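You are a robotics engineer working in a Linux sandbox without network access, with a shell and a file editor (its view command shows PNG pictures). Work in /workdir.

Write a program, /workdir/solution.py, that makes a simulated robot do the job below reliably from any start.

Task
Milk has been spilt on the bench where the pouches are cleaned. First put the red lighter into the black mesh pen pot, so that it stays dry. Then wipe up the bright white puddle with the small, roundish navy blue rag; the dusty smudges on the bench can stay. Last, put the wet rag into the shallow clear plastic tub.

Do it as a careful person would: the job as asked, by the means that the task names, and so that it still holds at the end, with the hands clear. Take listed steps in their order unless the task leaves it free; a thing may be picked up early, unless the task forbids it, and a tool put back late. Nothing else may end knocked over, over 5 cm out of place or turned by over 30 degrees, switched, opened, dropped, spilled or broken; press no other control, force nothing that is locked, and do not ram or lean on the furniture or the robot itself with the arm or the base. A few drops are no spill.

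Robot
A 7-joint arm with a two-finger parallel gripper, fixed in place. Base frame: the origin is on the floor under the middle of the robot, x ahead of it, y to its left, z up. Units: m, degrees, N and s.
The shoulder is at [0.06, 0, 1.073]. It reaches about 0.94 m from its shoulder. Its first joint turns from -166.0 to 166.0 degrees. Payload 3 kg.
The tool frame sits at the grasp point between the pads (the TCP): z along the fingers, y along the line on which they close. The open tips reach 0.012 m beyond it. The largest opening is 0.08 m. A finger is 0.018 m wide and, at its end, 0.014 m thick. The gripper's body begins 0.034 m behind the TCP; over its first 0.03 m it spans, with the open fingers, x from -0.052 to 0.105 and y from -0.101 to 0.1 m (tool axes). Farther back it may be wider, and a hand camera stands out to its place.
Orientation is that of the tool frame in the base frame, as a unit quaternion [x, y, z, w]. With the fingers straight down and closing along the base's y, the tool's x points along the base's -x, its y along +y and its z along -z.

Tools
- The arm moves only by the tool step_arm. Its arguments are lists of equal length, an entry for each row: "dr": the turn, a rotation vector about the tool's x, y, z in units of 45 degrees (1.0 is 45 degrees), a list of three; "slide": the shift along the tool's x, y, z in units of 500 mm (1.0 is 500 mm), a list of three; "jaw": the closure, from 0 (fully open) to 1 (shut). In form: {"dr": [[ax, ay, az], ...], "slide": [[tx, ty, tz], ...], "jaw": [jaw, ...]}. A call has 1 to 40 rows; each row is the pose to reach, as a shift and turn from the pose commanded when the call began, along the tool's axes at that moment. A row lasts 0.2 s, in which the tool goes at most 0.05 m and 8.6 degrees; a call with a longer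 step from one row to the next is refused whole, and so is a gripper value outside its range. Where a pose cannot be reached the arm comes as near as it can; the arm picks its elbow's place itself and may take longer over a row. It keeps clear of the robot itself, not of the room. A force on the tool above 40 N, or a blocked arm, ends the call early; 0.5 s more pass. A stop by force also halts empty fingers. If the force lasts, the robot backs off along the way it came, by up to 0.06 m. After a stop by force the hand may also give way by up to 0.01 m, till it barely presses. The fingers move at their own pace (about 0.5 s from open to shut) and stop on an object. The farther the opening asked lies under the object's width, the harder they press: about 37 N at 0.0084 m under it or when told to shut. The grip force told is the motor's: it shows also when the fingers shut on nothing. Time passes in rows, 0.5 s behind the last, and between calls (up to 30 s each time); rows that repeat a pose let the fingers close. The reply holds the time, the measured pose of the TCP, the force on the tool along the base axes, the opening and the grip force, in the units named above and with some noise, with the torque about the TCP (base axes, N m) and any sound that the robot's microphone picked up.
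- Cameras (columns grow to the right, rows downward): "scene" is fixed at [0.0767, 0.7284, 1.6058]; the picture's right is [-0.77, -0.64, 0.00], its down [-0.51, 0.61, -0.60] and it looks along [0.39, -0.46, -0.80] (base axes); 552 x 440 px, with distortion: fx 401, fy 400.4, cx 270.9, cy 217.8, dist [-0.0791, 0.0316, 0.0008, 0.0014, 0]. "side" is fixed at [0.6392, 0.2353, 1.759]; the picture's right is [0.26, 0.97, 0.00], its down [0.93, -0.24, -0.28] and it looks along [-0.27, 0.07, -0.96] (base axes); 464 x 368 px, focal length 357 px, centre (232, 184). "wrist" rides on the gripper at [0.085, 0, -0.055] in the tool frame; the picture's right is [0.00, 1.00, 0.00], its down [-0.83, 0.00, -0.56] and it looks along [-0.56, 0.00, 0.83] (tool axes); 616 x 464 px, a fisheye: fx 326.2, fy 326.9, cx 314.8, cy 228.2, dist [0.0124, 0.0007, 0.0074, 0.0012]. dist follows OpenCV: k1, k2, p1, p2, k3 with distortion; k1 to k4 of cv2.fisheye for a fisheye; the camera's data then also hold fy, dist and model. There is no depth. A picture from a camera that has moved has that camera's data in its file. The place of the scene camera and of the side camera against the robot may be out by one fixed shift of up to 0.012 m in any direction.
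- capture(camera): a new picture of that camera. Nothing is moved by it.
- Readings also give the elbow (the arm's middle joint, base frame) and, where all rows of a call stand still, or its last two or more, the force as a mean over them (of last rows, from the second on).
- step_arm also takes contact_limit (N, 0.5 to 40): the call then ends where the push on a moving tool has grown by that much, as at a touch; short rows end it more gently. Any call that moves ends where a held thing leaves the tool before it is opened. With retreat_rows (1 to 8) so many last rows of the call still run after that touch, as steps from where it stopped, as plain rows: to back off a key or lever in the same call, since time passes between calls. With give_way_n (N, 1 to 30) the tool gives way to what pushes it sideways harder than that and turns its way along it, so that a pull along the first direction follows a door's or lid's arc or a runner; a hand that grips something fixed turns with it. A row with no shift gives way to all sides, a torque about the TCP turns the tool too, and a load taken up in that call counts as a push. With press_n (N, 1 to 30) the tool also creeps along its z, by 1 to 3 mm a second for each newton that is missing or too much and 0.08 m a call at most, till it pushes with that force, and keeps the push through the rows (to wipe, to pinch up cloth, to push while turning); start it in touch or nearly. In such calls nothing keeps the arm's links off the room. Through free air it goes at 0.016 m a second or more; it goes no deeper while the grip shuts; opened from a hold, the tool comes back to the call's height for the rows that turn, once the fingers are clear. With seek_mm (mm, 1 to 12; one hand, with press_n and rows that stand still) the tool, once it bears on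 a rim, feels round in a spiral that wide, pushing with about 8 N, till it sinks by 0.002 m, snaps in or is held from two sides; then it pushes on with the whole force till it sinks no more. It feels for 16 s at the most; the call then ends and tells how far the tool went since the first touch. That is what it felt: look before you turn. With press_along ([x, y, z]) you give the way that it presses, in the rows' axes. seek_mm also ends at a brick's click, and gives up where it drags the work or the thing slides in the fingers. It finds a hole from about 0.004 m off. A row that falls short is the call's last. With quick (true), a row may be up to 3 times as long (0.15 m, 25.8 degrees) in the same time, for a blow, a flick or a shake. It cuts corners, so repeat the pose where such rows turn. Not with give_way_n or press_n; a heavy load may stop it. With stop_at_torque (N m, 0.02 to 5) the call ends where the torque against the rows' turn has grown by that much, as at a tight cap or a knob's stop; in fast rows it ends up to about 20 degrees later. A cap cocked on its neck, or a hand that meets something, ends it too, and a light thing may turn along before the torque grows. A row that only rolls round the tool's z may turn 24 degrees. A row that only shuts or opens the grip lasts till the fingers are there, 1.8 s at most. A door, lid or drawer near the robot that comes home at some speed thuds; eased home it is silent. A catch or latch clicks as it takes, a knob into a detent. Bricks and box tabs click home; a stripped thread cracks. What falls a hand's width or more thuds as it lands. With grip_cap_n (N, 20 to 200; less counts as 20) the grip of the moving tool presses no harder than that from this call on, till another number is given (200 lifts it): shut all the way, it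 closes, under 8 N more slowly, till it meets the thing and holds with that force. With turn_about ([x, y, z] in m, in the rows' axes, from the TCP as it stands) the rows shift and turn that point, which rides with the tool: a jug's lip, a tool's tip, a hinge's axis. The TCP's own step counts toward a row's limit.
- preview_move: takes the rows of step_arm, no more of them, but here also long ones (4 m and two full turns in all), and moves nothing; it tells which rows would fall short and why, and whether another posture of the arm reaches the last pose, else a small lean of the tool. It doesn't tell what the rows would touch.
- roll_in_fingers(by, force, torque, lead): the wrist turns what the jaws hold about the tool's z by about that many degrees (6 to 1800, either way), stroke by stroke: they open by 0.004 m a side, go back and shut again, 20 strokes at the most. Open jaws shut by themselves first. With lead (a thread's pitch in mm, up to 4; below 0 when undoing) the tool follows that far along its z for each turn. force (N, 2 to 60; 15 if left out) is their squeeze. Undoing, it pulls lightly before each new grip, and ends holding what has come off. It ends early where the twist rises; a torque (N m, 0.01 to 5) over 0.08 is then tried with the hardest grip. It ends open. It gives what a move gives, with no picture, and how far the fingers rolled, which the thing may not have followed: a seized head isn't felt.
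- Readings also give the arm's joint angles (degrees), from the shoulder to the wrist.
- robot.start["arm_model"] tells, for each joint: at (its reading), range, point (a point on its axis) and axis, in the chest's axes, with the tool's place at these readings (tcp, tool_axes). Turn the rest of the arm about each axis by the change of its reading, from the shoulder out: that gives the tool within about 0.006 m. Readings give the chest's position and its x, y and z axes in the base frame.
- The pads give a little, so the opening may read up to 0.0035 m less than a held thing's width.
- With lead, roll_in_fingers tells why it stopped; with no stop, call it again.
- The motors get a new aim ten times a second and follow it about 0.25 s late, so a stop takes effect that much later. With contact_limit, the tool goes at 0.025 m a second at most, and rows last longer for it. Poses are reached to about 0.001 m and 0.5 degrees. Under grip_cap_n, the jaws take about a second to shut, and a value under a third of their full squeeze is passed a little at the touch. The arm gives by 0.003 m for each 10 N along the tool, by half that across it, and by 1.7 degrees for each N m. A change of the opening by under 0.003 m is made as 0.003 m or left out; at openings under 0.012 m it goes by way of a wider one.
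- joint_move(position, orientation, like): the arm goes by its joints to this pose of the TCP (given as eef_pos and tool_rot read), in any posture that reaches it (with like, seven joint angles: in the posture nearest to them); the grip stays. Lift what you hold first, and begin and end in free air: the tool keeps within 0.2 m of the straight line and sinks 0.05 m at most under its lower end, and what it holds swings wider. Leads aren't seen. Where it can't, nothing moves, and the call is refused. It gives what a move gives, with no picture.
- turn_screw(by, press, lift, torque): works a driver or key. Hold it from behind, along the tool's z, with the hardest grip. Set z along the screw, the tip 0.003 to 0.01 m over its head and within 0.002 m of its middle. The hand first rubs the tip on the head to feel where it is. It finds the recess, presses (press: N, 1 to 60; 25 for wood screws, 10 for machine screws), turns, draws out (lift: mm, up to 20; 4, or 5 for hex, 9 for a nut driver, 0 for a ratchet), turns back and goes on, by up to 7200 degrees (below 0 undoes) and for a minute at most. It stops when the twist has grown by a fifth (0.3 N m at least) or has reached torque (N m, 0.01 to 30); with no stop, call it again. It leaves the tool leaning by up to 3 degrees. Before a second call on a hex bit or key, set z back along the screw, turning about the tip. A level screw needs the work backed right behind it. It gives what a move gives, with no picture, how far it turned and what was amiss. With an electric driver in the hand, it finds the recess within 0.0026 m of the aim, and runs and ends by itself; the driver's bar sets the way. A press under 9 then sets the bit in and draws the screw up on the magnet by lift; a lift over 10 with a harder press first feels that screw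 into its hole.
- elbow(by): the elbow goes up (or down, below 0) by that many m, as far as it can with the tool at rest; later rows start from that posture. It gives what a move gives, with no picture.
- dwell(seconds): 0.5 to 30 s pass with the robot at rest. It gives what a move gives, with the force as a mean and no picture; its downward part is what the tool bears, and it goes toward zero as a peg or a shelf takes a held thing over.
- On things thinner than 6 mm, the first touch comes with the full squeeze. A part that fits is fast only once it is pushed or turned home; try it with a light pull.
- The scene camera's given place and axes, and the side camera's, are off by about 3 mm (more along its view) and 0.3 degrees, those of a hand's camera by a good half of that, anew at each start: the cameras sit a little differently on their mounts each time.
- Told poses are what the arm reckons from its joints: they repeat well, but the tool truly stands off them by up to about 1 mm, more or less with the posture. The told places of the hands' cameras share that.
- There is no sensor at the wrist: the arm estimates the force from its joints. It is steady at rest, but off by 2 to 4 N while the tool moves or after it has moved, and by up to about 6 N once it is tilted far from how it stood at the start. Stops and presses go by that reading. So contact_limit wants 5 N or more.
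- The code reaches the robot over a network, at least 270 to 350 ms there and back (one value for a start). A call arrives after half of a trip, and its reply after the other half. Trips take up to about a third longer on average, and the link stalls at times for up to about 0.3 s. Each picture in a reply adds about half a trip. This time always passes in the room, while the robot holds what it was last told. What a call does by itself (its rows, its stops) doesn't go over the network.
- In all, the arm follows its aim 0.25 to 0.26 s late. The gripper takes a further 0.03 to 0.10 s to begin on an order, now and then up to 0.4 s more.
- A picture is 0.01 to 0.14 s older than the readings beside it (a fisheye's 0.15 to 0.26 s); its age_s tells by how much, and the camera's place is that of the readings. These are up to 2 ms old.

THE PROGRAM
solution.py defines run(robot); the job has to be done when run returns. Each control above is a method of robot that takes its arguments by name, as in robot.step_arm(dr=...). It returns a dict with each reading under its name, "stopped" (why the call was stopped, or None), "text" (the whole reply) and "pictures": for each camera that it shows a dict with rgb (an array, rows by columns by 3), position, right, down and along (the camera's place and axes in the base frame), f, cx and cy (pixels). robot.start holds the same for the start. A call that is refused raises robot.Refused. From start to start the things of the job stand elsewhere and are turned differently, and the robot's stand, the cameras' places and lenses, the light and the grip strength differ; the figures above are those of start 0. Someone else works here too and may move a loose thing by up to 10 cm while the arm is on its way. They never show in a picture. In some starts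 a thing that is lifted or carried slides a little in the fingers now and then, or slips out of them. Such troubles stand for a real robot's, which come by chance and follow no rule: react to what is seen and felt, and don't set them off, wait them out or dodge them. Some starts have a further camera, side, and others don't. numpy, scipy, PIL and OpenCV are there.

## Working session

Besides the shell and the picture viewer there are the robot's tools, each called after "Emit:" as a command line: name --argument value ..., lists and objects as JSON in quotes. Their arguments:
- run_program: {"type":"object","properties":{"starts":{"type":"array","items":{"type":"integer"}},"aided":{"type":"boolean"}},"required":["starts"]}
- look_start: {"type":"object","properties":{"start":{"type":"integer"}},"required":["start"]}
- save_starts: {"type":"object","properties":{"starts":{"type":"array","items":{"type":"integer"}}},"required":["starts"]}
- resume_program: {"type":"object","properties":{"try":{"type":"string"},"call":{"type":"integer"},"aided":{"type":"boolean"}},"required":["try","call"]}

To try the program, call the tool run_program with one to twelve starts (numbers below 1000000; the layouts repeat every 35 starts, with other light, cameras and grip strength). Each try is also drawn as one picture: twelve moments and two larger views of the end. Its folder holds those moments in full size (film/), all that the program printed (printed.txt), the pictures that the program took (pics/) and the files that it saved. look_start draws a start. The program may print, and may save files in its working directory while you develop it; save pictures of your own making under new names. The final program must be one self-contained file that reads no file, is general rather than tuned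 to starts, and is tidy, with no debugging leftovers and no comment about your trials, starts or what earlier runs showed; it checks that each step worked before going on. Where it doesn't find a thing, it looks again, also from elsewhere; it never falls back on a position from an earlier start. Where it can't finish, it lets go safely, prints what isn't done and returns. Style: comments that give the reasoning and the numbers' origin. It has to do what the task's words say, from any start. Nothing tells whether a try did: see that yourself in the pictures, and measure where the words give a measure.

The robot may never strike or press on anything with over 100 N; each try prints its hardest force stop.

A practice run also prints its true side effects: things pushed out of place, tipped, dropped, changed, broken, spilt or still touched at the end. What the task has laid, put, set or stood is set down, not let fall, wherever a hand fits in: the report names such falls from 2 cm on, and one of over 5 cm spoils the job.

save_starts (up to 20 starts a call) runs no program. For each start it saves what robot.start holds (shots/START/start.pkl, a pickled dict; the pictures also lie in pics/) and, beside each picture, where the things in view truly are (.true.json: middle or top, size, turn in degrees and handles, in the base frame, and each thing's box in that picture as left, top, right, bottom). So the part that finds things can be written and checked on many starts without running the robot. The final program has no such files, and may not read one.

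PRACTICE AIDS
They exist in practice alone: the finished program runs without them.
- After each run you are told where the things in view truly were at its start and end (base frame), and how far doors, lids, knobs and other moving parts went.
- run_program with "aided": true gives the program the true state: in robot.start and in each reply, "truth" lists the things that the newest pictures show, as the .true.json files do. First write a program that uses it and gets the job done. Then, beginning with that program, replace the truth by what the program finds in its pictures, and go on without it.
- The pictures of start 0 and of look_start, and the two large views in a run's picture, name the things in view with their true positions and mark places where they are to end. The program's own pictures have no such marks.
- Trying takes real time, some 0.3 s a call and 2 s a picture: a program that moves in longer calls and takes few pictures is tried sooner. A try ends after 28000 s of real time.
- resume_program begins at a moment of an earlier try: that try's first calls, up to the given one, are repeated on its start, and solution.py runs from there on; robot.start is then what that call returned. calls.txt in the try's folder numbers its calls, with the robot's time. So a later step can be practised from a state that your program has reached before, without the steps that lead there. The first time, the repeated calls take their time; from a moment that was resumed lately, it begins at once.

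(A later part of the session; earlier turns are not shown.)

View /workdir/runs/021_start122/film.png

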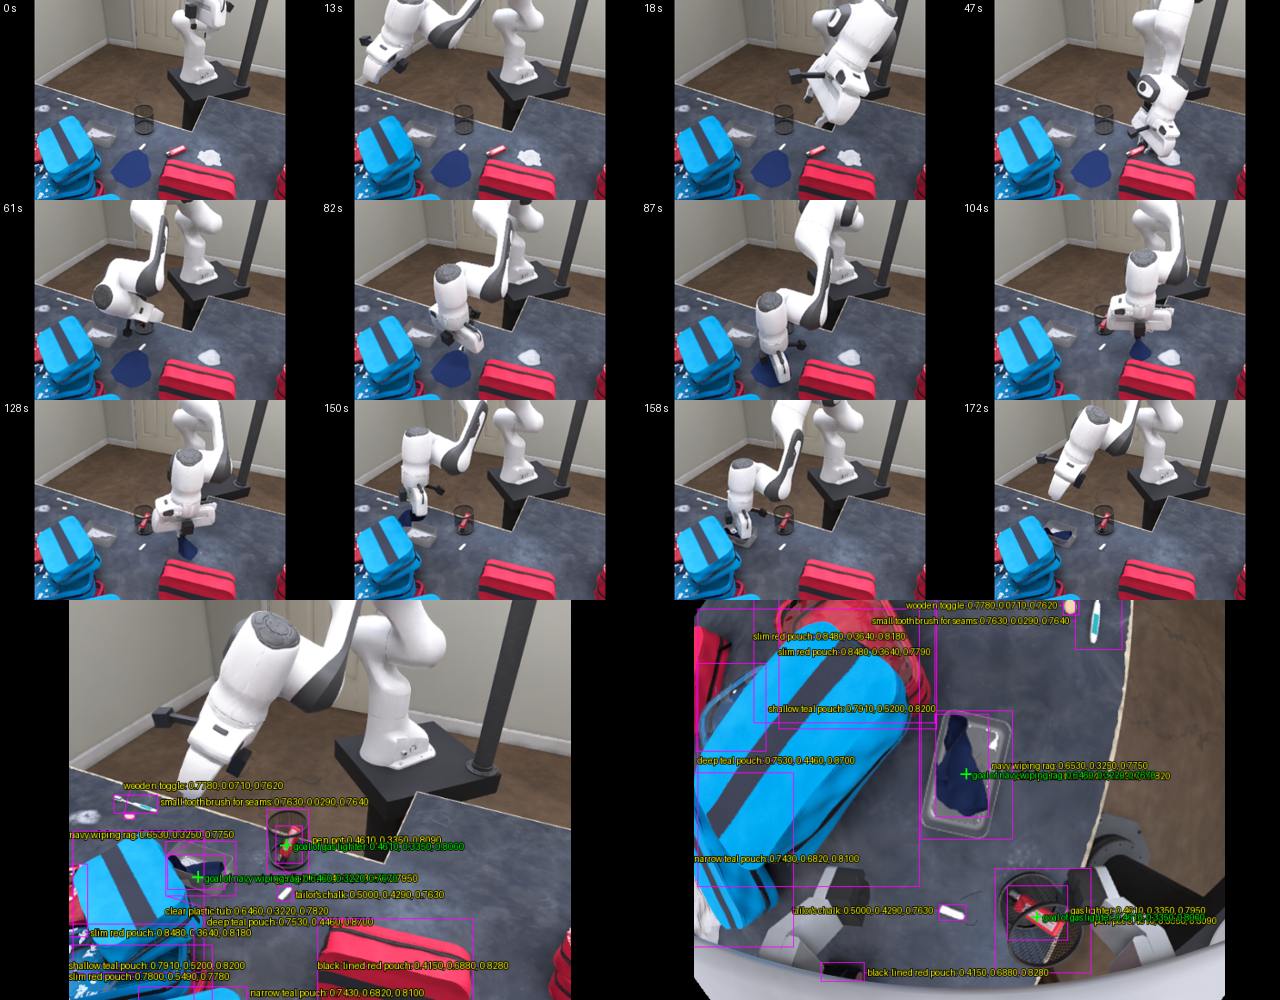

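```bash
cd /workdir; ls runs/021_start122 runs/021_start122/film runs/021_start122/pics | head -120; sed -n 420,900p solution.py
```

```text
runs/021_start122:
calls.txt
film
film.png
pics
printed.txt
solution.py

runs/021_start122/film:
00_0s.png
01_13s.png
02_18s.png
03_47s.png
04_61s.png
05_82s.png
06_87s.png
07_104s.png
08_128s.png
09_150s.png
10_158s.png
11_172s.png

runs/021_start122/pics:
000_scene.json
000_scene.png
000_side.json
000_side.png
000_wrist.json
000_wrist.png
002_wrist.json
002_wrist.png
005_wrist.json
005_wrist.png
007_wrist.json
007_wrist.png
010_wrist.json
010_wrist.png
012_wrist.json
012_wrist.png
014_wrist.json
014_wrist.png
017_wrist.json
017_wrist.png
020_wrist.json
020_wrist.png
028_wrist.json
028_wrist.png
037_wrist.json
037_wrist.png
041_wrist.json
041_wrist.png
057_wrist.json
057_wrist.png
066_wrist.json
066_wrist.png
069_wrist.json
069_wrist.png
080_wrist.json
080_wrist.png
    key, hood = sorted(light([0.037, 0.04, 0.043], [side * 0.004, side * 0.007])
                       for side in (-1, 1))
    label = light([0.021, 0.023, 0.025], [-0.003, 0, 0.003])
    return min(-key, 0.4) + min(hood - key, 1) / 2 - 2 * label


def lighters_in(view, grid):
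    """Red bars of the lighter's size, each with its yaw from the head to the foot."""
    z = BENCH + LIGHTER_THICKNESS / 2
    red = view.lay("red", grid, z)
    hidden = morph(np.isnan(red), cv2.MORPH_DILATE, 2)
    for blob in grid.blobs(morph(red > 0.5, cv2.MORPH_CLOSE, 0.003 / grid.cell), 3e-4):
        centre, sides, yaw = cv2.minAreaRect(grid.xy[blob].astype(np.float32) * 1000)
        centre, sides = np.array(centre) / 1000, np.array(sides) / 1000
        # Seen aslant, the top and the flanks stick out past the outline at mid height.
        ways = heading(np.array([yaw, yaw + 90]))
        ends = (ways @ (centre - view.eye[:2]))[:, None] + sides[:, None] * [-0.5, 0.5]
        ends += np.abs(ends) * [0.5, -0.5] * LIGHTER_THICKNESS / (view.eye[2] - z)
        centre, sides = view.eye[:2] + ends.mean(1) @ ways, ends[:, 1] - ends[:, 0]
        # It may lie flat or on its narrow side.
        fits = abs(sides.max() - LIGHTER_BODY) <= 0.01 and 0.008 < sides.min() < 0.032
        if hidden[blob].any() or not fits:
            continue
        yaw += 90 * (sides[1] > sides[0])
        yaw = min(yaw, yaw + 180, key=lambda way: likeness_to_head(view, Thing(centre, way)))
        yield Thing(centre - heading(yaw) * (LIGHTER_HALF[0] - LIGHTER_BODY / 2), wrap(yaw))


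def find_lighter(views, near, within):
    """The bar that most views agree on; a red stripe higher up shifts from view to view."""
    grid = Grid(near, within + 0.05, 0.0007 if within < 0.2 else 0.0015)
    seen = [(bar, view) for view in views for bar in lighters_in(view, grid)]

    def merit(item):
        bar, view = item
        votes = sum(length(bar.xy - other.xy) < 0.01 for other, _ in seen)
        return votes - length(bar.xy - view.eye[:2])    # the steepest view is the truest

    return max(seen, key=merit)[0] if seen else None


def lighter_is_at(view, lighter):
    """Whether red runs along both sides of the place where the lighter should be."""
    grid = Grid(lighter.xy, 0.05, 0.001)
    red = in_frame(grid.xy[view.lay("red", grid, BENCH + LIGHTER_THICKNESS) > 0.5], lighter)
    red = red[box_distance(red, LIGHTER_HALF) < 0.006]
    if len(red) * grid.cell ** 2 < 3e-4:
        return False
    low, high = np.percentile(red, [1, 99], axis=0)
    # The foot has to reach the pads' middle, and the open jaws allow for 0.005 m sideways.
    return (high[0] - low[0] > LIGHTER_BODY - 0.01 and high[0] > 0.033
            and abs(low[1] + high[1]) / 2 < 0.0055)


def find_hold(view, pose, hold):
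    """How the lighter now lies in the fingers, or None if under half of its outline fits.

    Holds round the given one are tried in ever finer steps, for red just inside the
    outline and none just outside. Between flat pads it can only slide and swing.
    """
    face = Grid((0, 0), 0.04, 0.0005).xy.reshape(-1, 2)[::6]
    edge = box_distance(face, [LIGHTER_BODY / 2, LIGHTER_HALF[1]])
    face, sign = face[np.abs(edge) < 0.003], -np.sign(edge[np.abs(edge) < 0.003].round(6))
    face = at_height(face + [LIGHTER_HALF[0] - LIGHTER_BODY / 2, 0], BENCH + LIGHTER_THICKNESS / 2)
    slides = [np.linspace(-most, most, 5) for most in (0.012, 0.003, 0.008)]
    steps = combinations(*slides, [0], range(-60, 61, 15), [0])
    for scale in 0.6 ** np.arange(6):
        holds = hold + scale * steps
        red = view.sample("red", placed(in_tool(face, holds), pose), "whole")
        score = np.nan_to_num(red) @ sign / (sign > 0).sum()
        hold = holds[np.argmax(score)]
    return hold if score.max() > 0.55 else None


def find_rag(views, near, within, z=LOW):
    """The largest navy patch within reach, if it is at least a twelfth of the open rag."""
    grid = Grid(near, within + RAG_RADIUS, 0.003)
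    layers = [np.where(view.lay("vivid", grid, z) > 0.5, np.nan, view.lay("navy", grid, z))
              for view in views]
    navy = morph(mean_seen(layers) > 0.55, cv2.MORPH_OPEN, 2)
    for blob in grid.blobs(navy, 12e-4):
        if within_reach(grid.patch(blob).xy):
            return grid.patch(blob)
    return None


def find_puddle(views, near, within, tub):
    """The widest solid white patch that has bare bench round it.

    Dust is speckled and lets the bench's blue through, chalk is narrow, and the glare
    in the tub and the white cloths further back are not ringed by bench. The ring is read
    from 6 to 16 mm out, past the blur; what is over 0.16 m across is no spill for this rag.
    """
    grid = Grid(near, within, 0.002)
    white, bench = (mosaic(views, name, grid, BENCH, "uncovered") for name in ("white", "bench"))
    best, widest = None, 0.018      # the least inner radius of a puddle
    for blob in grid.blobs(white > 0.6, 6e-4):
        points = grid.xy[blob]
        ring = morph(blob, cv2.MORPH_DILATE, 8) & ~morph(blob, cv2.MORPH_DILATE, 3)
        width = grid.depth(blob).max() * np.nan_to_num(bench[ring]).mean()
        if (width > widest and np.ptp(points, axis=0).max() < 0.16
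                and within_reach(points).all()
                and box_distance(in_frame(points.mean(0), tub), TUB_HALF) > 0):
            best, widest = grid.patch(blob), width
    return best


def milk_in(view, grid):
    """The cells in which a close view shows milk.

    Drops are too small to show their colour, but they are at least 0.4 lighter than the
    bench round them, which is twice as much as its own scuffs.
    """
    light, white = (view.lay(name, grid, BENCH, "uncovered") for name in ("light", "white"))
    around = cv2.morphologyEx(np.nan_to_num(light, nan=9), cv2.MORPH_OPEN, disc(0.01 / grid.cell))
    return (white > 0.5) | (light - np.maximum(around, 0) > 0.28)


def find_bench(views, grid, inside):
    """The cells of the bench top: those round a point of it where no view sees the floor."""
    layers = np.array([view.lay("floor", grid, BENCH) for view in views])
    floor = (layers > 0.5).any(0) | np.isnan(layers).all(0)
    # Brown that is under 0.03 m wide is a wooden thing on the bench.
    labels, _ = ndimage.label(~morph(floor, cv2.MORPH_OPEN, 0.015 / grid.cell))
    return labels == labels[grid.mask(inside)].max()


def silhouette(view, lighter):
    """The pixels that may show something tall, and not the bench or the floor."""
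    metre = view.picture["f"] / (view.eye[2] - BENCH)
    ends = lighter.xy + LIGHTER_HALF[0] * heading(lighter.yaw + np.array([-15, 15, 165, 195]))
    # Besides its bright cloth a pouch has dull red piping, black ends and dark windows.
    # Of the shadows on the bench, only the last 0.01 m under a pouch is as dark as these.
    cloth = (view.vivid | view.ruddy) & view.outside([at_height(ends, BENCH)])
    dark = morph((view.light < -0.55) & ~view.navy & ~view.floor, cv2.MORPH_OPEN, 1)
    labels, _ = ndimage.label(morph(cloth | dark, cv2.MORPH_CLOSE, 0.005 * metre))
    pouches = (np.bincount(labels.ravel(), cloth.ravel()) > (0.02 * metre) ** 2)[labels]
    # Stripes and zips are grey like the bench, but lie between cloth.
    pouches = ndimage.binary_fill_holes(morph(pouches, cv2.MORPH_CLOSE, 0.03 * metre))
    # Strong colour bleeds by a pixel or two.
    return morph(pouches, cv2.MORPH_ERODE, 1) | view.vivid | dark | (view.light > 0.65)


def carve_heights(views, grid, ground, lighter):
    """How high the other things stand over each cell of the ground.

    A point is empty if some view sees bench or floor through it. What is left is a hull
    round the pouches and bottles that errs on the large side. 0.2 m is above them all.
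    """
    for view in views:
        view.solid = silhouette(view, lighter)
    levels, layers = np.arange(0.01, 0.2, 0.01), [ground]
    for level in levels:
        solid = np.array([view.lay("solid", grid, BENCH + level) for view in views])
        # A point that hardly any view shows counts as taken only if the one under it is.
        layers.append(ground & ~(solid < 0.5).any(0) & (((solid >= 0.5).sum(0) > 1) | layers[-1]))
    taken = np.array([morph(layer, cv2.MORPH_OPEN, 0.013 / grid.cell) for layer in layers[1:]])
    # Where the shadows of two things cross, a ghost floats in the air; real things stand.
    parts, _ = ndimage.label(taken)
    taken &= np.isin(parts, parts[:3])
    return (taken * (levels[:, None, None] + 0.005)).max(0)


# ---------------------------------------------------------------------------- hand and room

def axes_of(poses):
    """Rotation matrices whose columns are the tool's x, y and z."""
    return Rotation.from_euler("ZYX", poses[..., 3:] + [0, 180, 0], degrees=True).as_matrix()


def make_poses(xy, z, yaw, pitch=0.0, roll=0.0):
    return np.stack(np.broadcast_arrays(xy[..., 0], xy[..., 1], z, yaw, pitch, roll), -1)


def raised_to(pose, z):
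    return pose + (z - pose[2]) * UP


def placed(points, poses):
    """Points of the tool frame in the base frame, for each pose."""
    return poses[..., None, :3] + points @ np.swapaxes(axes_of(poses), -1, -2)


def in_tool(points, poses):
    """Points of the base frame in the tool frame, for each pose."""
    return (points - poses[..., None, :3]) @ axes_of(poses)


def spaced(poses):
    """The same way in even steps of at most 0.025 m and 6 degrees."""
    steps = np.diff(poses, axis=0, prepend=poses[:1])
    along = np.cumsum(np.maximum(length(steps[:, :3]) / 0.025, length(steps[:, 3:]) / 6) + 1e-6)
    even = np.linspace(0, along[-1], int(along[-1]) + 3)
    return np.stack([np.interp(even, along, column) for column in poses.T], 1)


def box(*ranges):
    """Points that fill a box, at most 0.02 m apart."""
    return combinations(*(np.linspace(a, b, int(abs(b - a) / 0.0201) + 2) for a, b in ranges))


def fingers(opening):
    """Tip and root of both fingers: 0.014 m thick at the end and twice that further up."""
    return [box((-half, half), (side * opening / 2, side * (opening / 2 + thickness)), z)
            for half, thickness, z in ((FINGER_HALF, FINGER_THICKNESS, (-0.012, TIP)),
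                                       (0.011, 0.028, (-0.034, -0.014)))
            for side in (-1, 1)]


# The hand's shape in the tool frame. PALM is in slices, since the fisheye bends long edges.
PALM = [box((-0.02, 0.02), (y, y + 0.02), (-0.07, -0.034)) for y in np.arange(-0.1, 0.1, 0.02)]
HAND = np.vstack([
    box((-0.02, 0.02), (-0.101, 0.101), (-0.115, -0.034)),      # the gripper's body
    box((-0.052, -0.04), (-0.015, 0.015), (-0.085, -0.045)),    # the block on its back
    box((0.075, 0.108), (-0.02, 0.02), (-0.087, -0.052)),       # the camera
    box((0.04, 0.06), (-0.01, 0.01), (-0.1, -0.08)),            # its stalk
    *(at_height(0.045 * heading(np.arange(0, 360, 30)), z)      # the arm's last link
      for z in np.arange(-0.31, -0.11, 0.032)),
])
LYING_LIGHTER = box(*zip(-LIGHTER_HALF, LIGHTER_HALF), (BENCH, BENCH + LIGHTER_THICKNESS))
LIGHTER_HEAD = np.array([[-LIGHTER_HALF[0], 0, BENCH + LIGHTER_THICKNESS / 2]])
# Pinched in its middle, the rag hangs as a fold that runs along the tool's x.
HANGING_RAG = box((-0.06, 0.06), (-0.03, 0.03), (0.0, 0.08))


def tip_height(pitch):
    """The TCP's height at which the lowest corner of a fingertip meets the bench."""
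    return BENCH + heading(np.abs(pitch)) @ [TIP, FINGER_HALF]


def grip_height(pitch):
    """As low as the tips go without touching: the pose may be off by 1 mm."""
    return tip_height(pitch) + 0.0018


def hold_at(along, yaw, pitch):
    """A hold is the hand's pose at a lighter that lies at the origin with its foot towards x."""
    return np.array([along, 0, grip_height(pitch), yaw, pitch, 0])


def wrist_of(poses):
    """The wrist's centre and joint 7 at the poses, each for two postures, and joint 6.

    The arm picks its elbow itself. To lean the hand sideways it either swings the elbow
    or rolls the forearm, so the true posture lies between these two.
    """
    axes = axes_of(poses)
    x, z = axes[..., 0], axes[..., 2]
    flange = poses[:, :3] - WRIST_BACK * z
    left = at_height(heading(bearing(flange) + 90), 0)
    swung = unit(np.cross(left, z))
    span = flange + WRIST_ASIDE * swung - SHOULDER
    cosine = (length(span) ** 2 + FOREARM ** 2 - UPPER_ARM ** 2) / (2 * length(span) * FOREARM)
    dip = np.arccos(np.clip(cosine, -1, 1)) + np.radians(FOREARM_KINK)
    forearm = Rotation.from_rotvec(left * dip[:, None]).apply(unit(span))
    rolled = unit(np.cross(np.cross(forearm, z), z))
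    rolled *= np.sign((rolled * swung).sum(-1, keepdims=True))
    aside = np.array([swung, rolled])
    turn = np.degrees(np.arctan2((np.cross(aside, x) * z).sum(-1), (aside * x).sum(-1)))
    upright = bearing(poses) - poses[:, 3]
    bend = np.degrees(np.arctan2((np.cross(forearm, z) * left).sum(-1), (forearm * z).sum(-1)))
    return flange + WRIST_ASIDE * aside, upright + wrap(turn - upright), bend


def strain(poses):
    """A cost that grows near the arm's limits.

    These are its full stretch, its full fold (0.21 m from shoulder to wrist), joint 7's
    stops (-209 and 119) and joint 6's (-33).
    """
    wrist, turn, bend = wrist_of(poses)
    span = length(wrist - SHOULDER)
    return (shortfall(UPPER_ARM + FOREARM - span.max(0), 0.006, 0.035)
            + shortfall(span.min(0), 0.23, 0.29)
            + shortfall(np.minimum(turn + 209, 119 - turn).min(0), 8, 30)
            + shortfall(bend + 33, 5, 25))


def shortfall(value, least, ample):
    """A cost that is 0 for an ample value, 4 for the least one and infinite below that."""
    share = np.maximum(ample - value, 0) / (ample - least)
    return np.where(value < least, np.inf, 4 * share ** 2)


def cheapest(cost, what):
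    if not np.isfinite(cost).any():
        raise Setback(f"found no room for the hand to {what}")
    return int(np.argmin(cost))


class Room:
    """What stands on the bench, and which poses and ways that leaves to the hand.

    Names that begin with to_ are level distances: to the milk, to the bench's edge and so on.
    """

    def __init__(self, views, centre, pot, tub, lighter, puddle):
        self.pot, self.tub, self.failed = pot, tub, []
        self.grid = grid = Grid(centre, SURVEYED + 0.05, 0.005)
        self.to_milk = grid.gap(puddle.points)
        bench = find_bench(views, grid, puddle.points)
        self.to_edge = grid.depth(bench)
        to_lighter = box_distance(in_frame(grid.xy, lighter), LIGHTER_HALF)
        to_known = np.min([self.to_edge, self.to_milk, to_lighter], 0)
        # A pouch may hang over the tub's rim.
        heights = carve_heights(views, grid, (to_known > 0.01) & (self.to_pot(grid.xy) > 0)
                                & (self.to_tub(grid.xy) > -0.02), lighter)
        self.to_tall = grid.depth(heights == 0)
        # Chalk and the like: whatever is white, too low for the hull and no part of the job.
        known = np.minimum(to_known, self.to_tub(grid.xy)) < 0.012
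        white = mosaic(views, "white", grid, BENCH + 0.005, "uncovered") > 0.5
        self.to_small = grid.depth(known | ~white)
        taken = np.arange(0, 0.32, grid.cell) < heights[..., None]
        # Signed distance from the hull, whose skin lies half a cell outside the taken cells.
        self.field = grid.cell * np.where(taken, 0.5 - ndimage.distance_transform_edt(taken),
                                          ndimage.distance_transform_edt(~taken) - 0.5)

    def to_pot(self, xy):
        return length(xy - self.pot.xy) - POT_RADIUS

    def to_tub(self, xy):
        return box_distance(in_frame(xy, self.tub), TUB_HALF)

    def distance(self, points, into=None):
        """From points to the nearest of the hull, the tub's walls and the pot.

        What the hand reaches into has just been measured: the pot is then left out, and
        a third of the usual gap will do at the tub.
        """
        xy, height = points[..., :2], points[..., 2] - BENCH
        cells = [*np.moveaxis(self.grid.index(xy), -1, 0), height / self.grid.cell]
        hull = ndimage.map_coordinates(self.field, cells, order=1, mode="nearest")
        tub = np.hypot(self.to_tub(xy), np.maximum(height - TUB_HEIGHT, 0))
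        pot = np.hypot(np.maximum(self.to_pot(xy), 0), np.maximum(height - POT_HEIGHT, 0))
        nearest = np.minimum(hull, 3 * tub if into == "tub" else tub)
        return nearest if into == "pot" else np.minimum(nearest, pot)

    def clearance(self, poses, opening, load=(), into=None):
        """The least gap round the hand, its load and the wrist (a ball of 0.07 m)."""
        hand = placed(HAND, poses)
        ends = placed(np.vstack([*fingers(opening), *load]), poses)
        wrist = wrist_of(poses)[0]
        # The bench's height is known well, so half the usual gap will do there.
        return np.min([self.distance(hand, into).min(1), self.distance(ends, into).min(1),
                       self.distance(wrist).min(0) - 0.07,
                       2 * (hand[..., 2].min(1) - BENCH - 0.005)], 0)

    def cost(self, poses, opening, load=(), into=None, base=0.0):
        """The base cost plus what awkward postures, earlier failures and tight spots add."""
        cost = base + strain(poses)
        for pose in self.failed:
            apart = poses - pose
            cost += 10 * ((length(apart[:, :2]) < 0.04) & (length(apart[:, 3:]) < 15))
        possible = np.flatnonzero(np.isfinite(cost))
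        for part in (possible[k:k + 1000] for k in range(0, len(possible), 1000)):
            gap = self.clearance(poses[part], opening, load, into)
            cost[part] += 2 * shortfall(gap, 0.004, 0.028)      # the hull is good to about a cell
        return cost

    def choose(self, what, poses, opening, base, load=(), into=None):
        """The index of the cheapest pose. Those whose base cost rules them out are skipped."""
        cost, order = np.full(len(poses), np.inf), np.argsort(base)
        for part in np.array_split(order, len(order) // 1000 + 1):
            if len(part) and base[part[0]] < cost.min():
                cost[part] = self.cost(poses[part], opening, load, into, base[part])
        return cheapest(cost, what)

    def route(self, start, goal, opening, load=(), risk=None):
        """Poses from start to goal, each as low as the hand and its load pass freely.

        With a map of risk, the way bends round the places where the load should not land.
        """
        s = np.linspace(0, 1, 41)[:, None]
        xy = start[:2] + s * (goal[:2] - start[:2])
        if risk is not None:
            bends = combinations(*[np.linspace(-0.15, 0.15, 13)] * 2)
            ways = xy + 4 * s * (1 - s) * bends[:, None]
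            beyond = length(ways - SHOULDER[:2]) > length(xy - SHOULDER[:2]).max() + 0.001
            toll = 1 + self.grid.read(risk, ways) + 100 * beyond
            xy = ways[np.argmin((toll * length(np.gradient(ways, axis=1))).sum(1))]
        level = min(start[2], goal[2]) if load else start[2] + s[:, 0] * (goal[2] - start[2])
        midway = np.minimum(5 * np.minimum(s, 1 - s), 1)
        best, least = None, np.inf
        # Where a turn would overstretch the arm, the hand is stood up and drawn in meanwhile.
        # Of the ways, the lowest is best; strain and hasty turning are counted as height.
        for ease in (0.0, 0.5, 1.0):
            for begin, end in ((0, 1), (0.4, 1), (0, 0.6), (0.3, 0.7)):     # when to turn
                turned = np.clip((s - begin) / (end - begin), 0, 1)
                angles = start[3:] + turned * (goal[3:] - start[3:])
                angles[:, 1:] *= 1 - ease * midway
                inward = 0.08 * ease * midway * heading(bearing(xy))
                poses = spaced(make_poses(xy - inward, level, *angles.T))
                poses[[0, -1]] = start, goal
                poses = self.lifted(poses, opening, load)
                strains = np.minimum(strain(poses), 50)
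                added = max(strains.max() - strains[[0, -1]].clip(0, 4).max(), 0) + strains.mean()
                cost = (poses[:, 2].max() + poses[:, 2].mean() + 0.02 * added + 0.03 * ease
                        + (0.03 if load else 0.3) * (begin - end))
                if cost < least:
                    best, least, easy = poses, cost, added < 1.5
            if easy:
                break
        # The arm rounds corners unless it rests in them for a row.
        return [best[0], *best, best[-1], goal]

    def lifted(self, poses, opening, load):
        """The poses of a way, raised until each has a gap of 0.025 m.

        Next to a tight start or goal, the way may be nearly as tight as they are.
        """
        ends = poses[[0, -1]]
        wanted = np.min([gap - 0.002 + 0.2 * length(poses[:, :2] - end[:2])
                         for gap, end in zip(self.clearance(ends, opening, load), ends)], 0)
        wanted = np.minimum(wanted, 0.025)
        for part in load:
            poses[:, 2] += np.maximum(BENCH + 0.015 - placed(part, poses)[..., 2].min(1), 0)
        steps = low = np.arange(len(poses))
        while len(low):
            tight = self.clearance(poses[low], opening, load) < wanted[low]
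            low = low[tight & (poses[low, 2] < BENCH + 0.35)]
            poses[low, 2] += 0.01
        # Each height is reached one pose early, by a ramp of at most 0.03 m a pose.
        ramps = ndimage.maximum_filter1d(poses[:, 2], 3) - 0.03 * np.abs(steps - steps[:, None])
        poses[:, 2] = ramps.max(1)
        return poses


# ---------------------------------------------------------------------------- choice of poses

FOOT_GRIP = LIGHTER_HALF[0] - 0.008     # from the lighter's middle; the pads just cover its foot
LIGHTER_OPENING = 0.04                  # 0.008 m of play on either side
RAG_OPENING = 0.048                     # gathers a fold as high as the pads
TUB_OPENING = 0.012                     # with the fingers' roots, that fills the tub's width
RAG_CARRY = BENCH + 0.115               # the hanging rag then clears the bench by 0.035 m

Grip = namedtuple("Grip", "pose opening hold cost")
Nudge = namedtuple("Nudge", "start end cost")


def yaws_at(xy, step=15):
    """The yaws that joint 7 allows over a place."""
    return bearing(xy) + np.arange(-105, 196, step)


def camera_pose(room, angles, eye, target, load=()):
    """A pose from which the hand camera, at or near eye, has the target in its middle.

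    Of such poses, one near the given yaw, pitch and roll is preferred.
    """
    pull, yaw, pitch, roll = combinations(np.arange(0, 0.2, 0.025), yaws_at(eye),
                                          range(-10, 41, 10), range(-20, 21, 10)).T
    poses = make_poses(eye[:2] - pull[:, None] * heading(bearing(eye)), eye[2], yaw, pitch, roll)
    axes = axes_of(poses)
    miss = np.degrees(length(axes @ CAMERA_AXIS - unit(at_height(target, BENCH) - poses[:, :3])))
    poses[:, :3] -= axes @ CAMERA_PLACE
    cost = (miss / 14) ** 2 + pull / 0.01 + length(poses[:, 3:] - angles) / 60 + (roll / 25) ** 2
    if room is None:
        return poses[cheapest(cost + strain(poses), "look")]
    return poses[room.choose("look", poses, OPENING, cost, load)]


def bench_cost(room, rag, poses, opening, base):
    """The cost of poses with the fingertips on the bench, clear of milk, rag and chalk."""
    tips = placed(np.vstack(fingers(opening)[:2]), poses)[..., :2]
    spare = np.min([room.to_milk, room.to_small, room.grid.gap(rag.points)], 0)
    base = base + 3 * shortfall(room.grid.read(spare, tips).min(1), -0.001, 0.012)
    return room.cost(poses, opening, base=base)


def foot_grips(room, rag, xy, yaw, pitch):
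    """Poses that take lighters by the foot, leaning over it, and their costs.

    The fingers do not fit into the pot. Held like this and tilted the other way, the
    lighter reaches down inside it by nearly its whole length, and its key is not touched.
    At a lean of 38 degrees the back of the hand nears the bench.
    """
    poses = make_poses(xy + FOOT_GRIP * heading(yaw), grip_height(pitch), yaw, pitch)
    return poses, bench_cost(room, rag, poses, LIGHTER_OPENING, (38 - pitch) / 6)


def plan_foot_grip(room, rag, lighter):
```

Emit:
run_program --starts '[20,21,22,23,24,25,26,27,28,29,30,31]'

```text
start 20: the program ran to its end; ended at 155 s after 56 calls; force stops 0; side effects: none; picture: runs/022_start20/film.png
truly, at the start (base frame, m): gas lighter middle [0.327, 0.437, 0.766], turned -179.0 degrees; pen pot middle [0.43, 0.321, 0.809], turned -41.0 degrees; navy wiping rag middle [0.56, 0.508, 0.761], its own corners [[0.495, 0.471, 0.761], [0.539, 0.433, 0.761], [0.638, 0.497, 0.761], [0.559, 0.583, 0.761]], 100% lying open; clear plastic tub middle [0.732, 0.189, 0.782], turned -134.0 degrees
truly, at the end (base frame, m): gas lighter middle [0.421, 0.33, 0.804], turned 160.0 degrees; pen pot middle [0.43, 0.321, 0.809], turned -41.0 degrees; navy wiping rag middle [0.723, 0.192, 0.775], its own corners [[0.666, 0.167, 0.782], [0.711, 0.143, 0.765], [0.785, 0.223, 0.774], [0.746, 0.188, 0.765]], 50% lying open; clear plastic tub middle [0.732, 0.189, 0.782], turned -134.0 degrees; deep teal pouch middle [0.753, 0.446, 0.87]; slim red pouch middle [0.848, 0.364, 0.818]; wooden toggle middle [0.778, 0.071, 0.762], turned -45.0 degrees; small toothbrush for seams middle [0.763, 0.029, 0.764], turned -45.0 degrees; slim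 red pouch middle [0.848, 0.364, 0.779]; shallow teal pouch middle [0.791, 0.52, 0.82]; tailor's chalk middle [0.5, 0.429, 0.763], turned 35.0 degrees; slim red pouch middle [0.78, 0.549, 0.778]; tape roll on its spool middle [1.034, 0.006, 0.842], turned 172.0 degrees
truly, parts that move: lighter key slides from 0 (shut) to 5 (open) mm: -0 at the start, -0 to -0 on the way, -0 at the end; spray trigger turns from 0 (shut) to 20 (open) degrees: -0 at the start, -0 to -0 on the way, -0 at the end
The lighter is in the pot, the milk is wiped up and the rag is in the tub.

start 21: the program ran to its end; ended at 153 s after 56 calls; force stops 0; side effects: none; picture: runs/022_start21/film.png
truly, at the start (base frame, m): gas lighter middle [0.35, 0.484, 0.766], turned 72.0 degrees; pen pot middle [0.509, 0.389, 0.809], turned -103.0 degrees; navy wiping rag middle [0.56, 0.578, 0.761], its own corners [[0.496, 0.542, 0.761], [0.539, 0.504, 0.761], [0.638, 0.567, 0.761], [0.559, 0.654, 0.761]], 100% lying open; clear plastic tub middle [0.731, 0.273, 0.782], turned -71.0 degrees
truly, at the end (base frame, m): gas lighter middle [0.504, 0.397, 0.802], turned 114.0 degrees; pen pot middle [0.509, 0.389, 0.809], turned -103.0 degrees; navy wiping rag middle [0.719, 0.267, 0.779], its own corners [[0.725, 0.216, 0.815], [0.731, 0.211, 0.778], [0.714, 0.32, 0.765], [0.716, 0.305, 0.765]], 31% lying open; clear plastic tub middle [0.731, 0.273, 0.782], turned -71.0 degrees; deep teal pouch middle [0.753, 0.517, 0.87]; slim red pouch middle [0.848, 0.435, 0.818]; wooden toggle middle [0.778, 0.141, 0.762], turned -45.0 degrees; slim red pouch middle [0.848, 0.435, 0.779]; small toothbrush for seams middle [0.763, 0.1, 0.764], turned -45.0 degrees; shallow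 teal pouch middle [0.791, 0.591, 0.82]; tailor's chalk middle [0.5, 0.5, 0.763], turned 35.0 degrees; slim red pouch middle [0.78, 0.62, 0.778]; tape roll on its spool middle [1.034, 0.076, 0.842], turned 172.0 degrees
truly, parts that move: lighter key slides from 0 (shut) to 5 (open) mm: -0 at the start, -0 to -0 on the way, -0 at the end; spray trigger turns from 0 (shut) to 20 (open) degrees: -0 at the start, -0 to -0 on the way, -0 at the end
The lighter is in the pot, the milk is wiped up and the rag is in the tub.

start 22: the program ran to its end; ended at 155 s after 56 calls; force stops 0; side effects: none; picture: runs/022_start22/film.png
truly, at the start (base frame, m): gas lighter middle [0.36, 0.552, 0.766], turned -149.0 degrees; pen pot middle [0.472, 0.482, 0.809], turned 35.0 degrees; navy wiping rag middle [0.595, 0.614, 0.761], its own corners [[0.531, 0.577, 0.761], [0.574, 0.539, 0.761], [0.673, 0.603, 0.761], [0.594, 0.689, 0.761]], 100% lying open; clear plastic tub middle [0.761, 0.323, 0.782], turned -52.0 degrees
truly, at the end (base frame, m): gas lighter middle [0.473, 0.483, 0.795], turned 170.0 degrees; pen pot middle [0.472, 0.483, 0.809], turned 35.0 degrees; navy wiping rag middle [0.758, 0.323, 0.774], its own corners [[0.787, 0.266, 0.779], [0.79, 0.268, 0.772], [0.754, 0.366, 0.765], [0.709, 0.353, 0.77]], 38% lying open; clear plastic tub middle [0.761, 0.323, 0.782], turned -52.0 degrees; deep teal pouch middle [0.789, 0.552, 0.87]; slim red pouch middle [0.883, 0.47, 0.818]; wooden toggle middle [0.813, 0.177, 0.762], turned -45.0 degrees; slim red pouch middle [0.883, 0.47, 0.779]; small toothbrush for seams middle [0.798, 0.135, 0.764], turned -45.0 degrees; shallow teal pouch middle [0.826, 0.626, 0.82]; tailor's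 chalk middle [0.535, 0.536, 0.763], turned 35.0 degrees; slim red pouch middle [0.815, 0.655, 0.778]
truly, parts that move: spray trigger turns from 0 (shut) to 20 (open) degrees: -0 at the start, -0 to -0 on the way, -0 at the end; lighter key slides from 0 (shut) to 5 (open) mm: -0 at the start, -0 to -0 on the way, -0 at the end
The lighter is in the pot, the milk is wiped up and the rag is in the tub.

start 23: the program ran to its end; ended at 151 s after 56 calls; force stops 0; side effects: none; picture: runs/022_start23/film.png
truly, at the start (base frame, m): gas lighter middle [0.383, 0.645, 0.766], turned -118.0 degrees; pen pot middle [0.36, 0.477, 0.809], turned -137.0 degrees; navy wiping rag middle [0.524, 0.614, 0.761], its own corners [[0.46, 0.577, 0.761], [0.503, 0.539, 0.761], [0.603, 0.603, 0.761], [0.523, 0.689, 0.761]], 100% lying open; clear plastic tub middle [0.527, 0.356, 0.782], turned 54.0 degrees
truly, at the end (base frame, m): gas lighter middle [0.354, 0.472, 0.803], turned -121.0 degrees; pen pot middle [0.362, 0.477, 0.809], turned -137.0 degrees; navy wiping rag middle [0.53, 0.354, 0.775], its own corners [[0.494, 0.304, 0.789], [0.519, 0.296, 0.765], [0.563, 0.396, 0.765], [0.548, 0.392, 0.765]], 42% lying open; clear plastic tub middle [0.527, 0.356, 0.782], turned 54.0 degrees; deep teal pouch middle [0.718, 0.552, 0.87]; tailor's chalk middle [0.464, 0.535, 0.763], turned 35.0 degrees; slim red pouch middle [0.813, 0.47, 0.818]; slim red pouch middle [0.813, 0.47, 0.779]; shallow teal pouch middle [0.755, 0.626, 0.82]; wooden toggle middle [0.742, 0.177, 0.762], turned -45.0 degrees; small toothbrush for seams middle [0.728, 0.135, 0.764], turned -45.0 degrees; slim red pouch middle [0.745, 0.655, 0.778]
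truly, parts that move: spray trigger turns from 0 (shut) to 20 (open) degrees: -0 at the start, -0 to -0 on the way, -0 at the end; lighter key slides from 0 (shut) to 5 (open) mm: -0 at the start, -0 to -0 on the way, -0 at the end
The lighter is in the pot, the milk is wiped up and the rag is in the tub.

start 24: the program ran to its end; ended at 187 s after 68 calls; force stops 0; side effects: pen pot was pushed out of place; picture: runs/022_start24/film.png
truly, at the start (base frame, m): gas lighter middle [0.433, 0.665, 0.766], turned -118.0 degrees; pen pot middle [0.354, 0.577, 0.809], turned -6.0 degrees; navy wiping rag middle [0.56, 0.649, 0.761], its own corners [[0.496, 0.612, 0.761], [0.539, 0.574, 0.761], [0.638, 0.638, 0.761], [0.559, 0.724, 0.761]], 100% lying open; clear plastic tub middle [0.629, 0.48, 0.782], turned -59.0 degrees
truly, at the end (base frame, m): gas lighter middle [0.389, 0.568, 0.794], turned 155.0 degrees; pen pot middle [0.389, 0.568, 0.809], turned -42.0 degrees; navy wiping rag middle [0.636, 0.481, 0.78], its own corners [[0.618, 0.432, 0.777], [0.633, 0.426, 0.765], [0.665, 0.474, 0.77], [0.64, 0.527, 0.786]], 24% lying open; clear plastic tub middle [0.629, 0.48, 0.782], turned -59.0 degrees; deep teal pouch middle [0.753, 0.587, 0.87]; tailor's chalk middle [0.5, 0.571, 0.763], turned 35.0 degrees; shallow teal pouch middle [0.791, 0.661, 0.82]; slim red pouch middle [0.848, 0.505, 0.818]; slim red pouch middle [0.848, 0.505, 0.779]; slim red pouch middle [0.78, 0.69, 0.778]; narrow teal pouch middle [0.743, 0.824, 0.81]; black-lined red pouch middle [0.415, 0.829, 0.828]; wooden toggle middle [0.778, 0.212, 0.762], turned -45.0 degrees; small toothbrush for seams middle [0.763, 0.17, 0.764], turned -45.0 degrees
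truly, parts that move: lighter key slides from 0 (shut) to 5 (open) mm: -0 at the start, -0 to -0 on the way, -0 at the end; spray trigger turns from 0 (shut) to 20 (open) degrees: -0 at the start, -0 to -0 on the way, -0 at the end
The lighter is in the pot, the milk is wiped up and the rag is in the tub.

start 25: the program ran to its end; ended at 154 s after 57 calls; force stops 0; side effects: none; picture: runs/022_start25/film.png
truly, at the start (base frame, m): gas lighter middle [0.417, 0.55, 0.766], turned 145.0 degrees; pen pot middle [0.454, 0.395, 0.809], turned -44.0 degrees; navy wiping rag middle [0.595, 0.543, 0.761], its own corners [[0.531, 0.506, 0.761], [0.574, 0.468, 0.761], [0.673, 0.532, 0.761], [0.594, 0.618, 0.761]], 100% lying open; clear plastic tub middle [0.667, 0.24, 0.782], turned -115.0 degrees
truly, at the end (base frame, m): gas lighter middle [0.444, 0.399, 0.802], turned 150.0 degrees; pen pot middle [0.454, 0.395, 0.809], turned -44.0 degrees; navy wiping rag middle [0.671, 0.237, 0.778], its own corners [[0.671, 0.17, 0.785], [0.65, 0.202, 0.766], [0.699, 0.292, 0.777], [0.682, 0.248, 0.765]], 36% lying open; clear plastic tub middle [0.667, 0.24, 0.782], turned -116.0 degrees; deep teal pouch middle [0.789, 0.481, 0.87]; slim red pouch middle [0.884, 0.399, 0.818]; slim red pouch middle [0.884, 0.399, 0.779]; wooden toggle middle [0.813, 0.106, 0.762], turned -45.0 degrees; tailor's chalk middle [0.535, 0.465, 0.763], turned 35.0 degrees; small toothbrush for seams middle [0.798, 0.064, 0.764], turned -45.0 degrees; shallow teal pouch middle [0.826, 0.555, 0.82]; slim red pouch middle [0.816, 0.584, 0.778]
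truly, parts that move: lighter key slides from 0 (shut) to 5 (open) mm: -0 at the start, -0 to -0 on the way, -0 at the end
The lighter is in the pot, the milk is wiped up and the rag is in the tub.

start 26: the program ran to its end; ended at 182 s after 68 calls; force stops 0; side effects: none; picture: runs/022_start26/film.png
truly, at the start (base frame, m): gas lighter middle [0.362, 0.458, 0.766], turned -72.0 degrees; pen pot middle [0.589, 0.245, 0.809], turned 122.0 degrees; navy wiping rag middle [0.595, 0.543, 0.761], its own corners [[0.531, 0.506, 0.761], [0.574, 0.468, 0.761], [0.673, 0.532, 0.761], [0.594, 0.618, 0.761]], 100% lying open; clear plastic tub middle [0.75, 0.273, 0.782], turned 177.0 degrees
truly, at the end (base frame, m): gas lighter middle [0.581, 0.241, 0.801], turned 152.0 degrees; pen pot middle [0.589, 0.245, 0.809], turned 122.0 degrees; navy wiping rag middle [0.753, 0.27, 0.775], its own corners [[0.713, 0.258, 0.765], [0.754, 0.239, 0.772], [0.81, 0.304, 0.78], [0.762, 0.287, 0.765]], 34% lying open; clear plastic tub middle [0.75, 0.273, 0.782], turned 177.0 degrees; wooden toggle middle [0.813, 0.106, 0.762], turned -45.0 degrees; slim red pouch middle [0.884, 0.399, 0.818]; deep teal pouch middle [0.789, 0.481, 0.87]; small toothbrush for seams middle [0.798, 0.064, 0.764], turned -45.0 degrees; slim red pouch middle [0.884, 0.399, 0.779]; shallow teal pouch middle [0.826, 0.555, 0.82]; tailor's chalk middle [0.535, 0.465, 0.763], turned 35.0 degrees; slim red pouch middle [0.816, 0.584, 0.778]; tape dispenser middle [1.092, 0.026, 0.805], turned -45.0 degrees
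truly, parts that move: spray trigger turns from 0 (shut) to 20 (open) degrees: -0 at the start, -0 to -0 on the way, -0 at the end; lighter key slides from 0 (shut) to 5 (open) mm: -0 at the start, -0 to -0 on the way, -0 at the end
the lighter is not to be seen where it was; trying again
the lighter is not in the fingers; trying again
the lighter is not in the fingers; trying again
The lighter is in the pot, the milk is wiped up and the rag is in the tub.

start 27: the program ran to its end; ended at 219 s after 88 calls; force stops 0; side effects: none; picture: runs/022_start27/film.png
truly, at the start (base frame, m): gas lighter middle [0.406, 0.714, 0.766], turned 106.0 degrees; pen pot middle [0.436, 0.508, 0.809], turned 2.0 degrees; navy wiping rag middle [0.631, 0.578, 0.761], its own corners [[0.566, 0.542, 0.761], [0.61, 0.504, 0.761], [0.709, 0.567, 0.761], [0.63, 0.654, 0.761]], 100% lying open; clear plastic tub middle [0.685, 0.415, 0.782], turned 164.0 degrees
truly, at the end (base frame, m): gas lighter middle [0.464, 0.508, 0.802], turned 81.0 degrees; pen pot middle [0.463, 0.498, 0.809], turned -23.0 degrees; navy wiping rag middle [0.684, 0.423, 0.771], its own corners [[0.63, 0.444, 0.79], [0.625, 0.415, 0.786], [0.721, 0.399, 0.767], [0.728, 0.39, 0.767]], 48% lying open; clear plastic tub middle [0.685, 0.415, 0.782], turned 164.0 degrees; deep teal pouch middle [0.824, 0.517, 0.87]; slim red pouch middle [0.919, 0.435, 0.818]; tailor's chalk middle [0.571, 0.5, 0.763], turned 35.0 degrees; slim red pouch middle [0.919, 0.435, 0.779]; shallow teal pouch middle [0.861, 0.591, 0.82]; wooden toggle middle [0.849, 0.141, 0.762], turned -45.0 degrees; slim red pouch middle [0.851, 0.62, 0.778]; small toothbrush for seams middle [0.834, 0.1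, 0.764], turned -45.0 degrees; narrow teal pouch middle [0.813, 0.753, 0.81]
truly, parts that move: lighter key slides from 0 (shut) to 5 (open) mm: -0 at the start, -0 to -0 on the way, -0 at the end; spray trigger turns from 0 (shut) to 20 (open) degrees: -0 at the start, -0 to -0 on the way, -0 at the end
the lighter is not to be seen where it was; trying again
The lighter is in the pot, the milk is wiped up and the rag is in the tub.

start 28: the program ran to its end; ended at 223 s after 90 calls; force stops 0; side effects: none; picture: runs/022_start28/film.png
truly, at the start (base frame, m): gas lighter middle [0.326, 0.54, 0.766], turned -106.0 degrees; pen pot middle [0.368, 0.436, 0.809], turned -76.0 degrees; navy wiping rag middle [0.489, 0.578, 0.761], its own corners [[0.425, 0.542, 0.761], [0.468, 0.504, 0.761], [0.567, 0.567, 0.761], [0.488, 0.654, 0.761]], 100% lying open; clear plastic tub middle [0.572, 0.362, 0.782], turned 73.0 degrees; lighter key middle [0.33, 0.576, 0.766], slid to -0.0 (shut 0.0, open 0.005); tailor's chalk middle [0.429, 0.5, 0.763], turned 35.0 degrees
truly, at the end (base frame, m): gas lighter middle [0.359, 0.437, 0.802], turned 165.0 degrees; pen pot middle [0.367, 0.436, 0.809], turned -76.0 degrees; navy wiping rag middle [0.559, 0.361, 0.777], its own corners [[0.523, 0.313, 0.783], [0.571, 0.323, 0.766], [0.606, 0.413, 0.771], [0.583, 0.368, 0.765]], 39% lying open; clear plastic tub middle [0.572, 0.362, 0.782], turned 73.0 degrees; deep teal pouch middle [0.683, 0.517, 0.87]; tailor's chalk middle [0.429, 0.5, 0.763], turned 35.0 degrees; slim red pouch middle [0.777, 0.435, 0.818]; shallow teal pouch middle [0.72, 0.591, 0.82]; slim red pouch middle [0.777, 0.435, 0.779]; slim red pouch middle [0.709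, 0.62, 0.778]; wooden toggle middle [0.707, 0.142, 0.762], turned -45.0 degrees; small toothbrush for seams middle [0.692, 0.1, 0.764], turned -45.0 degrees; narrow teal pouch middle [0.672, 0.753, 0.81]
truly, parts that move: lighter key slides from 0 (shut) to 5 (open) mm: -0 at the start, -0 to -0 on the way, -0 at the end; spray trigger turns from 0 (shut) to 20 (open) degrees: -0 at the start, -0 to -0 on the way, -0 at the end
the lighter is not to be seen where it was; trying again
The lighter is in the pot, the milk is wiped up and the rag is in the tub.

start 29: the program ran to its end; ended at 71 s after 29 calls; force stops 0; side effects: none; picture: runs/022_start29/film.png
truly, at the start (base frame, m): gas lighter middle [0.408, 0.666, 0.766], turned 150.0 degrees; pen pot middle [0.411, 0.421, 0.809], turned 146.0 degrees; navy wiping rag middle [0.56, 0.579, 0.761], its own corners [[0.495, 0.542, 0.761], [0.539, 0.504, 0.761], [0.638, 0.567, 0.761], [0.559, 0.654, 0.761]], 100% lying open; clear plastic tub middle [0.735, 0.244, 0.782], turned -49.0 degrees; grey-lined red pouch middle [0.063, 0.851, 0.847]
truly, at the end (base frame, m): gas lighter middle [0.408, 0.666, 0.766], turned 150.0 degrees; pen pot middle [0.411, 0.421, 0.809], turned 146.0 degrees; navy wiping rag middle [0.56, 0.579, 0.761], its own corners [[0.495, 0.542, 0.761], [0.539, 0.504, 0.761], [0.638, 0.567, 0.761], [0.559, 0.654, 0.761]], 100% lying open; clear plastic tub middle [0.735, 0.244, 0.782], turned -49.0 degrees; black-lined red pouch middle [0.415, 0.759, 0.828]; lighter key middle [0.442, 0.653, 0.766], slid to -0.0 (shut 0.0, open 0.005); spray head middle [0.299, 0.948, 0.912], turned 93.0 degrees; tailor's chalk middle [0.5, 0.5, 0.763], turned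 35.0 degrees; spray trigger middle [0.298, 0.97, 0.895], turned to -0.0 degrees (shut 0.0, open 20.0); spray bottle middle [0.299, 0.933, 0.823], turned 93.0 degrees; grey-lined red pouch middle [0.063, 0.851, 0.847]; grey-lined red pouch middle [0.063, 0.866, 0.79]; deep teal pouch middle [0.753, 0.517, 0.87]; narrow teal pouch middle [0.742, 0.753, 0.81]; curl of cut thread middle [0.549, 0.969, 0.761]
truly, parts that move: spray trigger turns from 0 (shut) to 20 (open) degrees: -0 at the start, -0 to -0 on the way, -0 at the end; lighter key slides from 0 (shut) to 5 (open) mm: -0 at the start, -0 to -0 on the way, -0 at the end
found no room for the hand at the lighter; trying again
found no room for the hand at the lighter; trying again
found no room for the hand at the lighter; trying again
found no room for the hand at the lighter; trying again
found no room for the hand at the lighter; trying again
found no room for the hand at the lighter; trying again
found no room for the hand at the lighter; trying again
found no room for the hand at the lighter. Not done: putting the lighter into the pot, wiping up the milk, putting the rag into the tub.

start 30: the program ran to its end; ended at 161 s after 57 calls; force stops 0; side effects: none; picture: runs/022_start30/film.png
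truly, at the start (base frame, m): gas lighter middle [0.356, 0.556, 0.766], turned -135.0 degrees; pen pot middle [0.459, 0.429, 0.809], turned 83.0 degrees; navy wiping rag middle [0.525, 0.614, 0.761], its own corners [[0.46, 0.577, 0.761], [0.504, 0.539, 0.761], [0.603, 0.602, 0.761], [0.524, 0.689, 0.761]], 100% lying open; clear plastic tub middle [0.632, 0.311, 0.782], turned 0.0 degrees; tailor's chalk middle [0.464, 0.535, 0.763], turned 35.0 degrees; lighter key middle [0.377, 0.586, 0.766], slid to -0.0 (shut 0.0, open 0.005)
truly, at the end (base frame, m): gas lighter middle [0.45, 0.422, 0.803], turned -141.0 degrees; pen pot middle [0.459, 0.429, 0.809], turned 83.0 degrees; navy wiping rag middle [0.627, 0.308, 0.776], its own corners [[0.571, 0.3, 0.765], [0.604, 0.309, 0.765], [0.693, 0.312, 0.775], [0.645, 0.297, 0.766]], 42% lying open; clear plastic tub middle [0.632, 0.311, 0.782], turned 0.0 degrees; wooden toggle middle [0.742, 0.177, 0.762], turned -45.0 degrees; deep teal pouch middle [0.718, 0.552, 0.87]; slim red pouch middle [0.813, 0.47, 0.818]; small toothbrush for seams middle [0.728, 0.135, 0.764], turned -45.0 degrees; slim red pouch middle [0.813, 0.47, 0.779]; shallow teal pouch middle [0.755, 0.626, 0.82]; tailor's chalk middle [0.464, 0.535, 0.763], turned 35.0 degrees; slim red pouch middle [0.745, 0.655, 0.778]
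truly, parts that move: lighter key slides from 0 (shut) to 5 (open) mm: -0 at the start, -0 to -0 on the way, -0 at the end; spray trigger turns from 0 (shut) to 20 (open) degrees: -0 at the start, -0 to -0 on the way, -0 at the end
The lighter is in the pot, the milk is wiped up and the rag is in the tub.

start 31: the program ran to its end; ended at 193 s after 73 calls; force stops 0; side effects: none; picture: runs/022_start31/film.png
truly, at the start (base frame, m): gas lighter middle [0.409, 0.601, 0.766], turned -98.0 degrees; pen pot middle [0.457, 0.494, 0.809], turned -135.0 degrees; navy wiping rag middle [0.56, 0.649, 0.761], its own corners [[0.496, 0.612, 0.761], [0.539, 0.574, 0.761], [0.638, 0.638, 0.761], [0.559, 0.724, 0.761]], 100% lying open; clear plastic tub middle [0.591, 0.331, 0.782], turned 139.0 degrees
truly, at the end (base frame, m): gas lighter middle [0.459, 0.51, 0.804], turned 132.0 degrees; pen pot middle [0.457, 0.494, 0.809], turned -135.0 degrees; navy wiping rag middle [0.588, 0.32, 0.781], its own corners [[0.636, 0.279, 0.808], [0.649, 0.325, 0.786], [0.573, 0.358, 0.765], [0.557, 0.341, 0.765]], 41% lying open; clear plastic tub middle [0.591, 0.331, 0.782], turned 139.0 degrees; tailor's chalk middle [0.5, 0.571, 0.763], turned 35.0 degrees; deep teal pouch middle [0.753, 0.587, 0.87]; wooden toggle middle [0.778, 0.212, 0.762], turned -45.0 degrees; small toothbrush for seams middle [0.763, 0.17, 0.764], turned -45.0 degrees; slim red pouch middle [0.848, 0.505, 0.818]; slim red pouch middle [0.848, 0.505, 0.779]; shallow teal pouch middle [0.791, 0.661, 0.82]
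truly, parts that move: lighter key slides from 0 (shut) to 5 (open) mm: -0 at the start, -0 to -0 on the way, -0 at the end; spray trigger turns from 0 (shut) to 20 (open) degrees: -0 at the start, -0 to -0 on the way, -0 at the end
the tub is not to be seen where it was; trying again
The lighter is in the pot, the milk is wiped up and the rag is in the tub.
```

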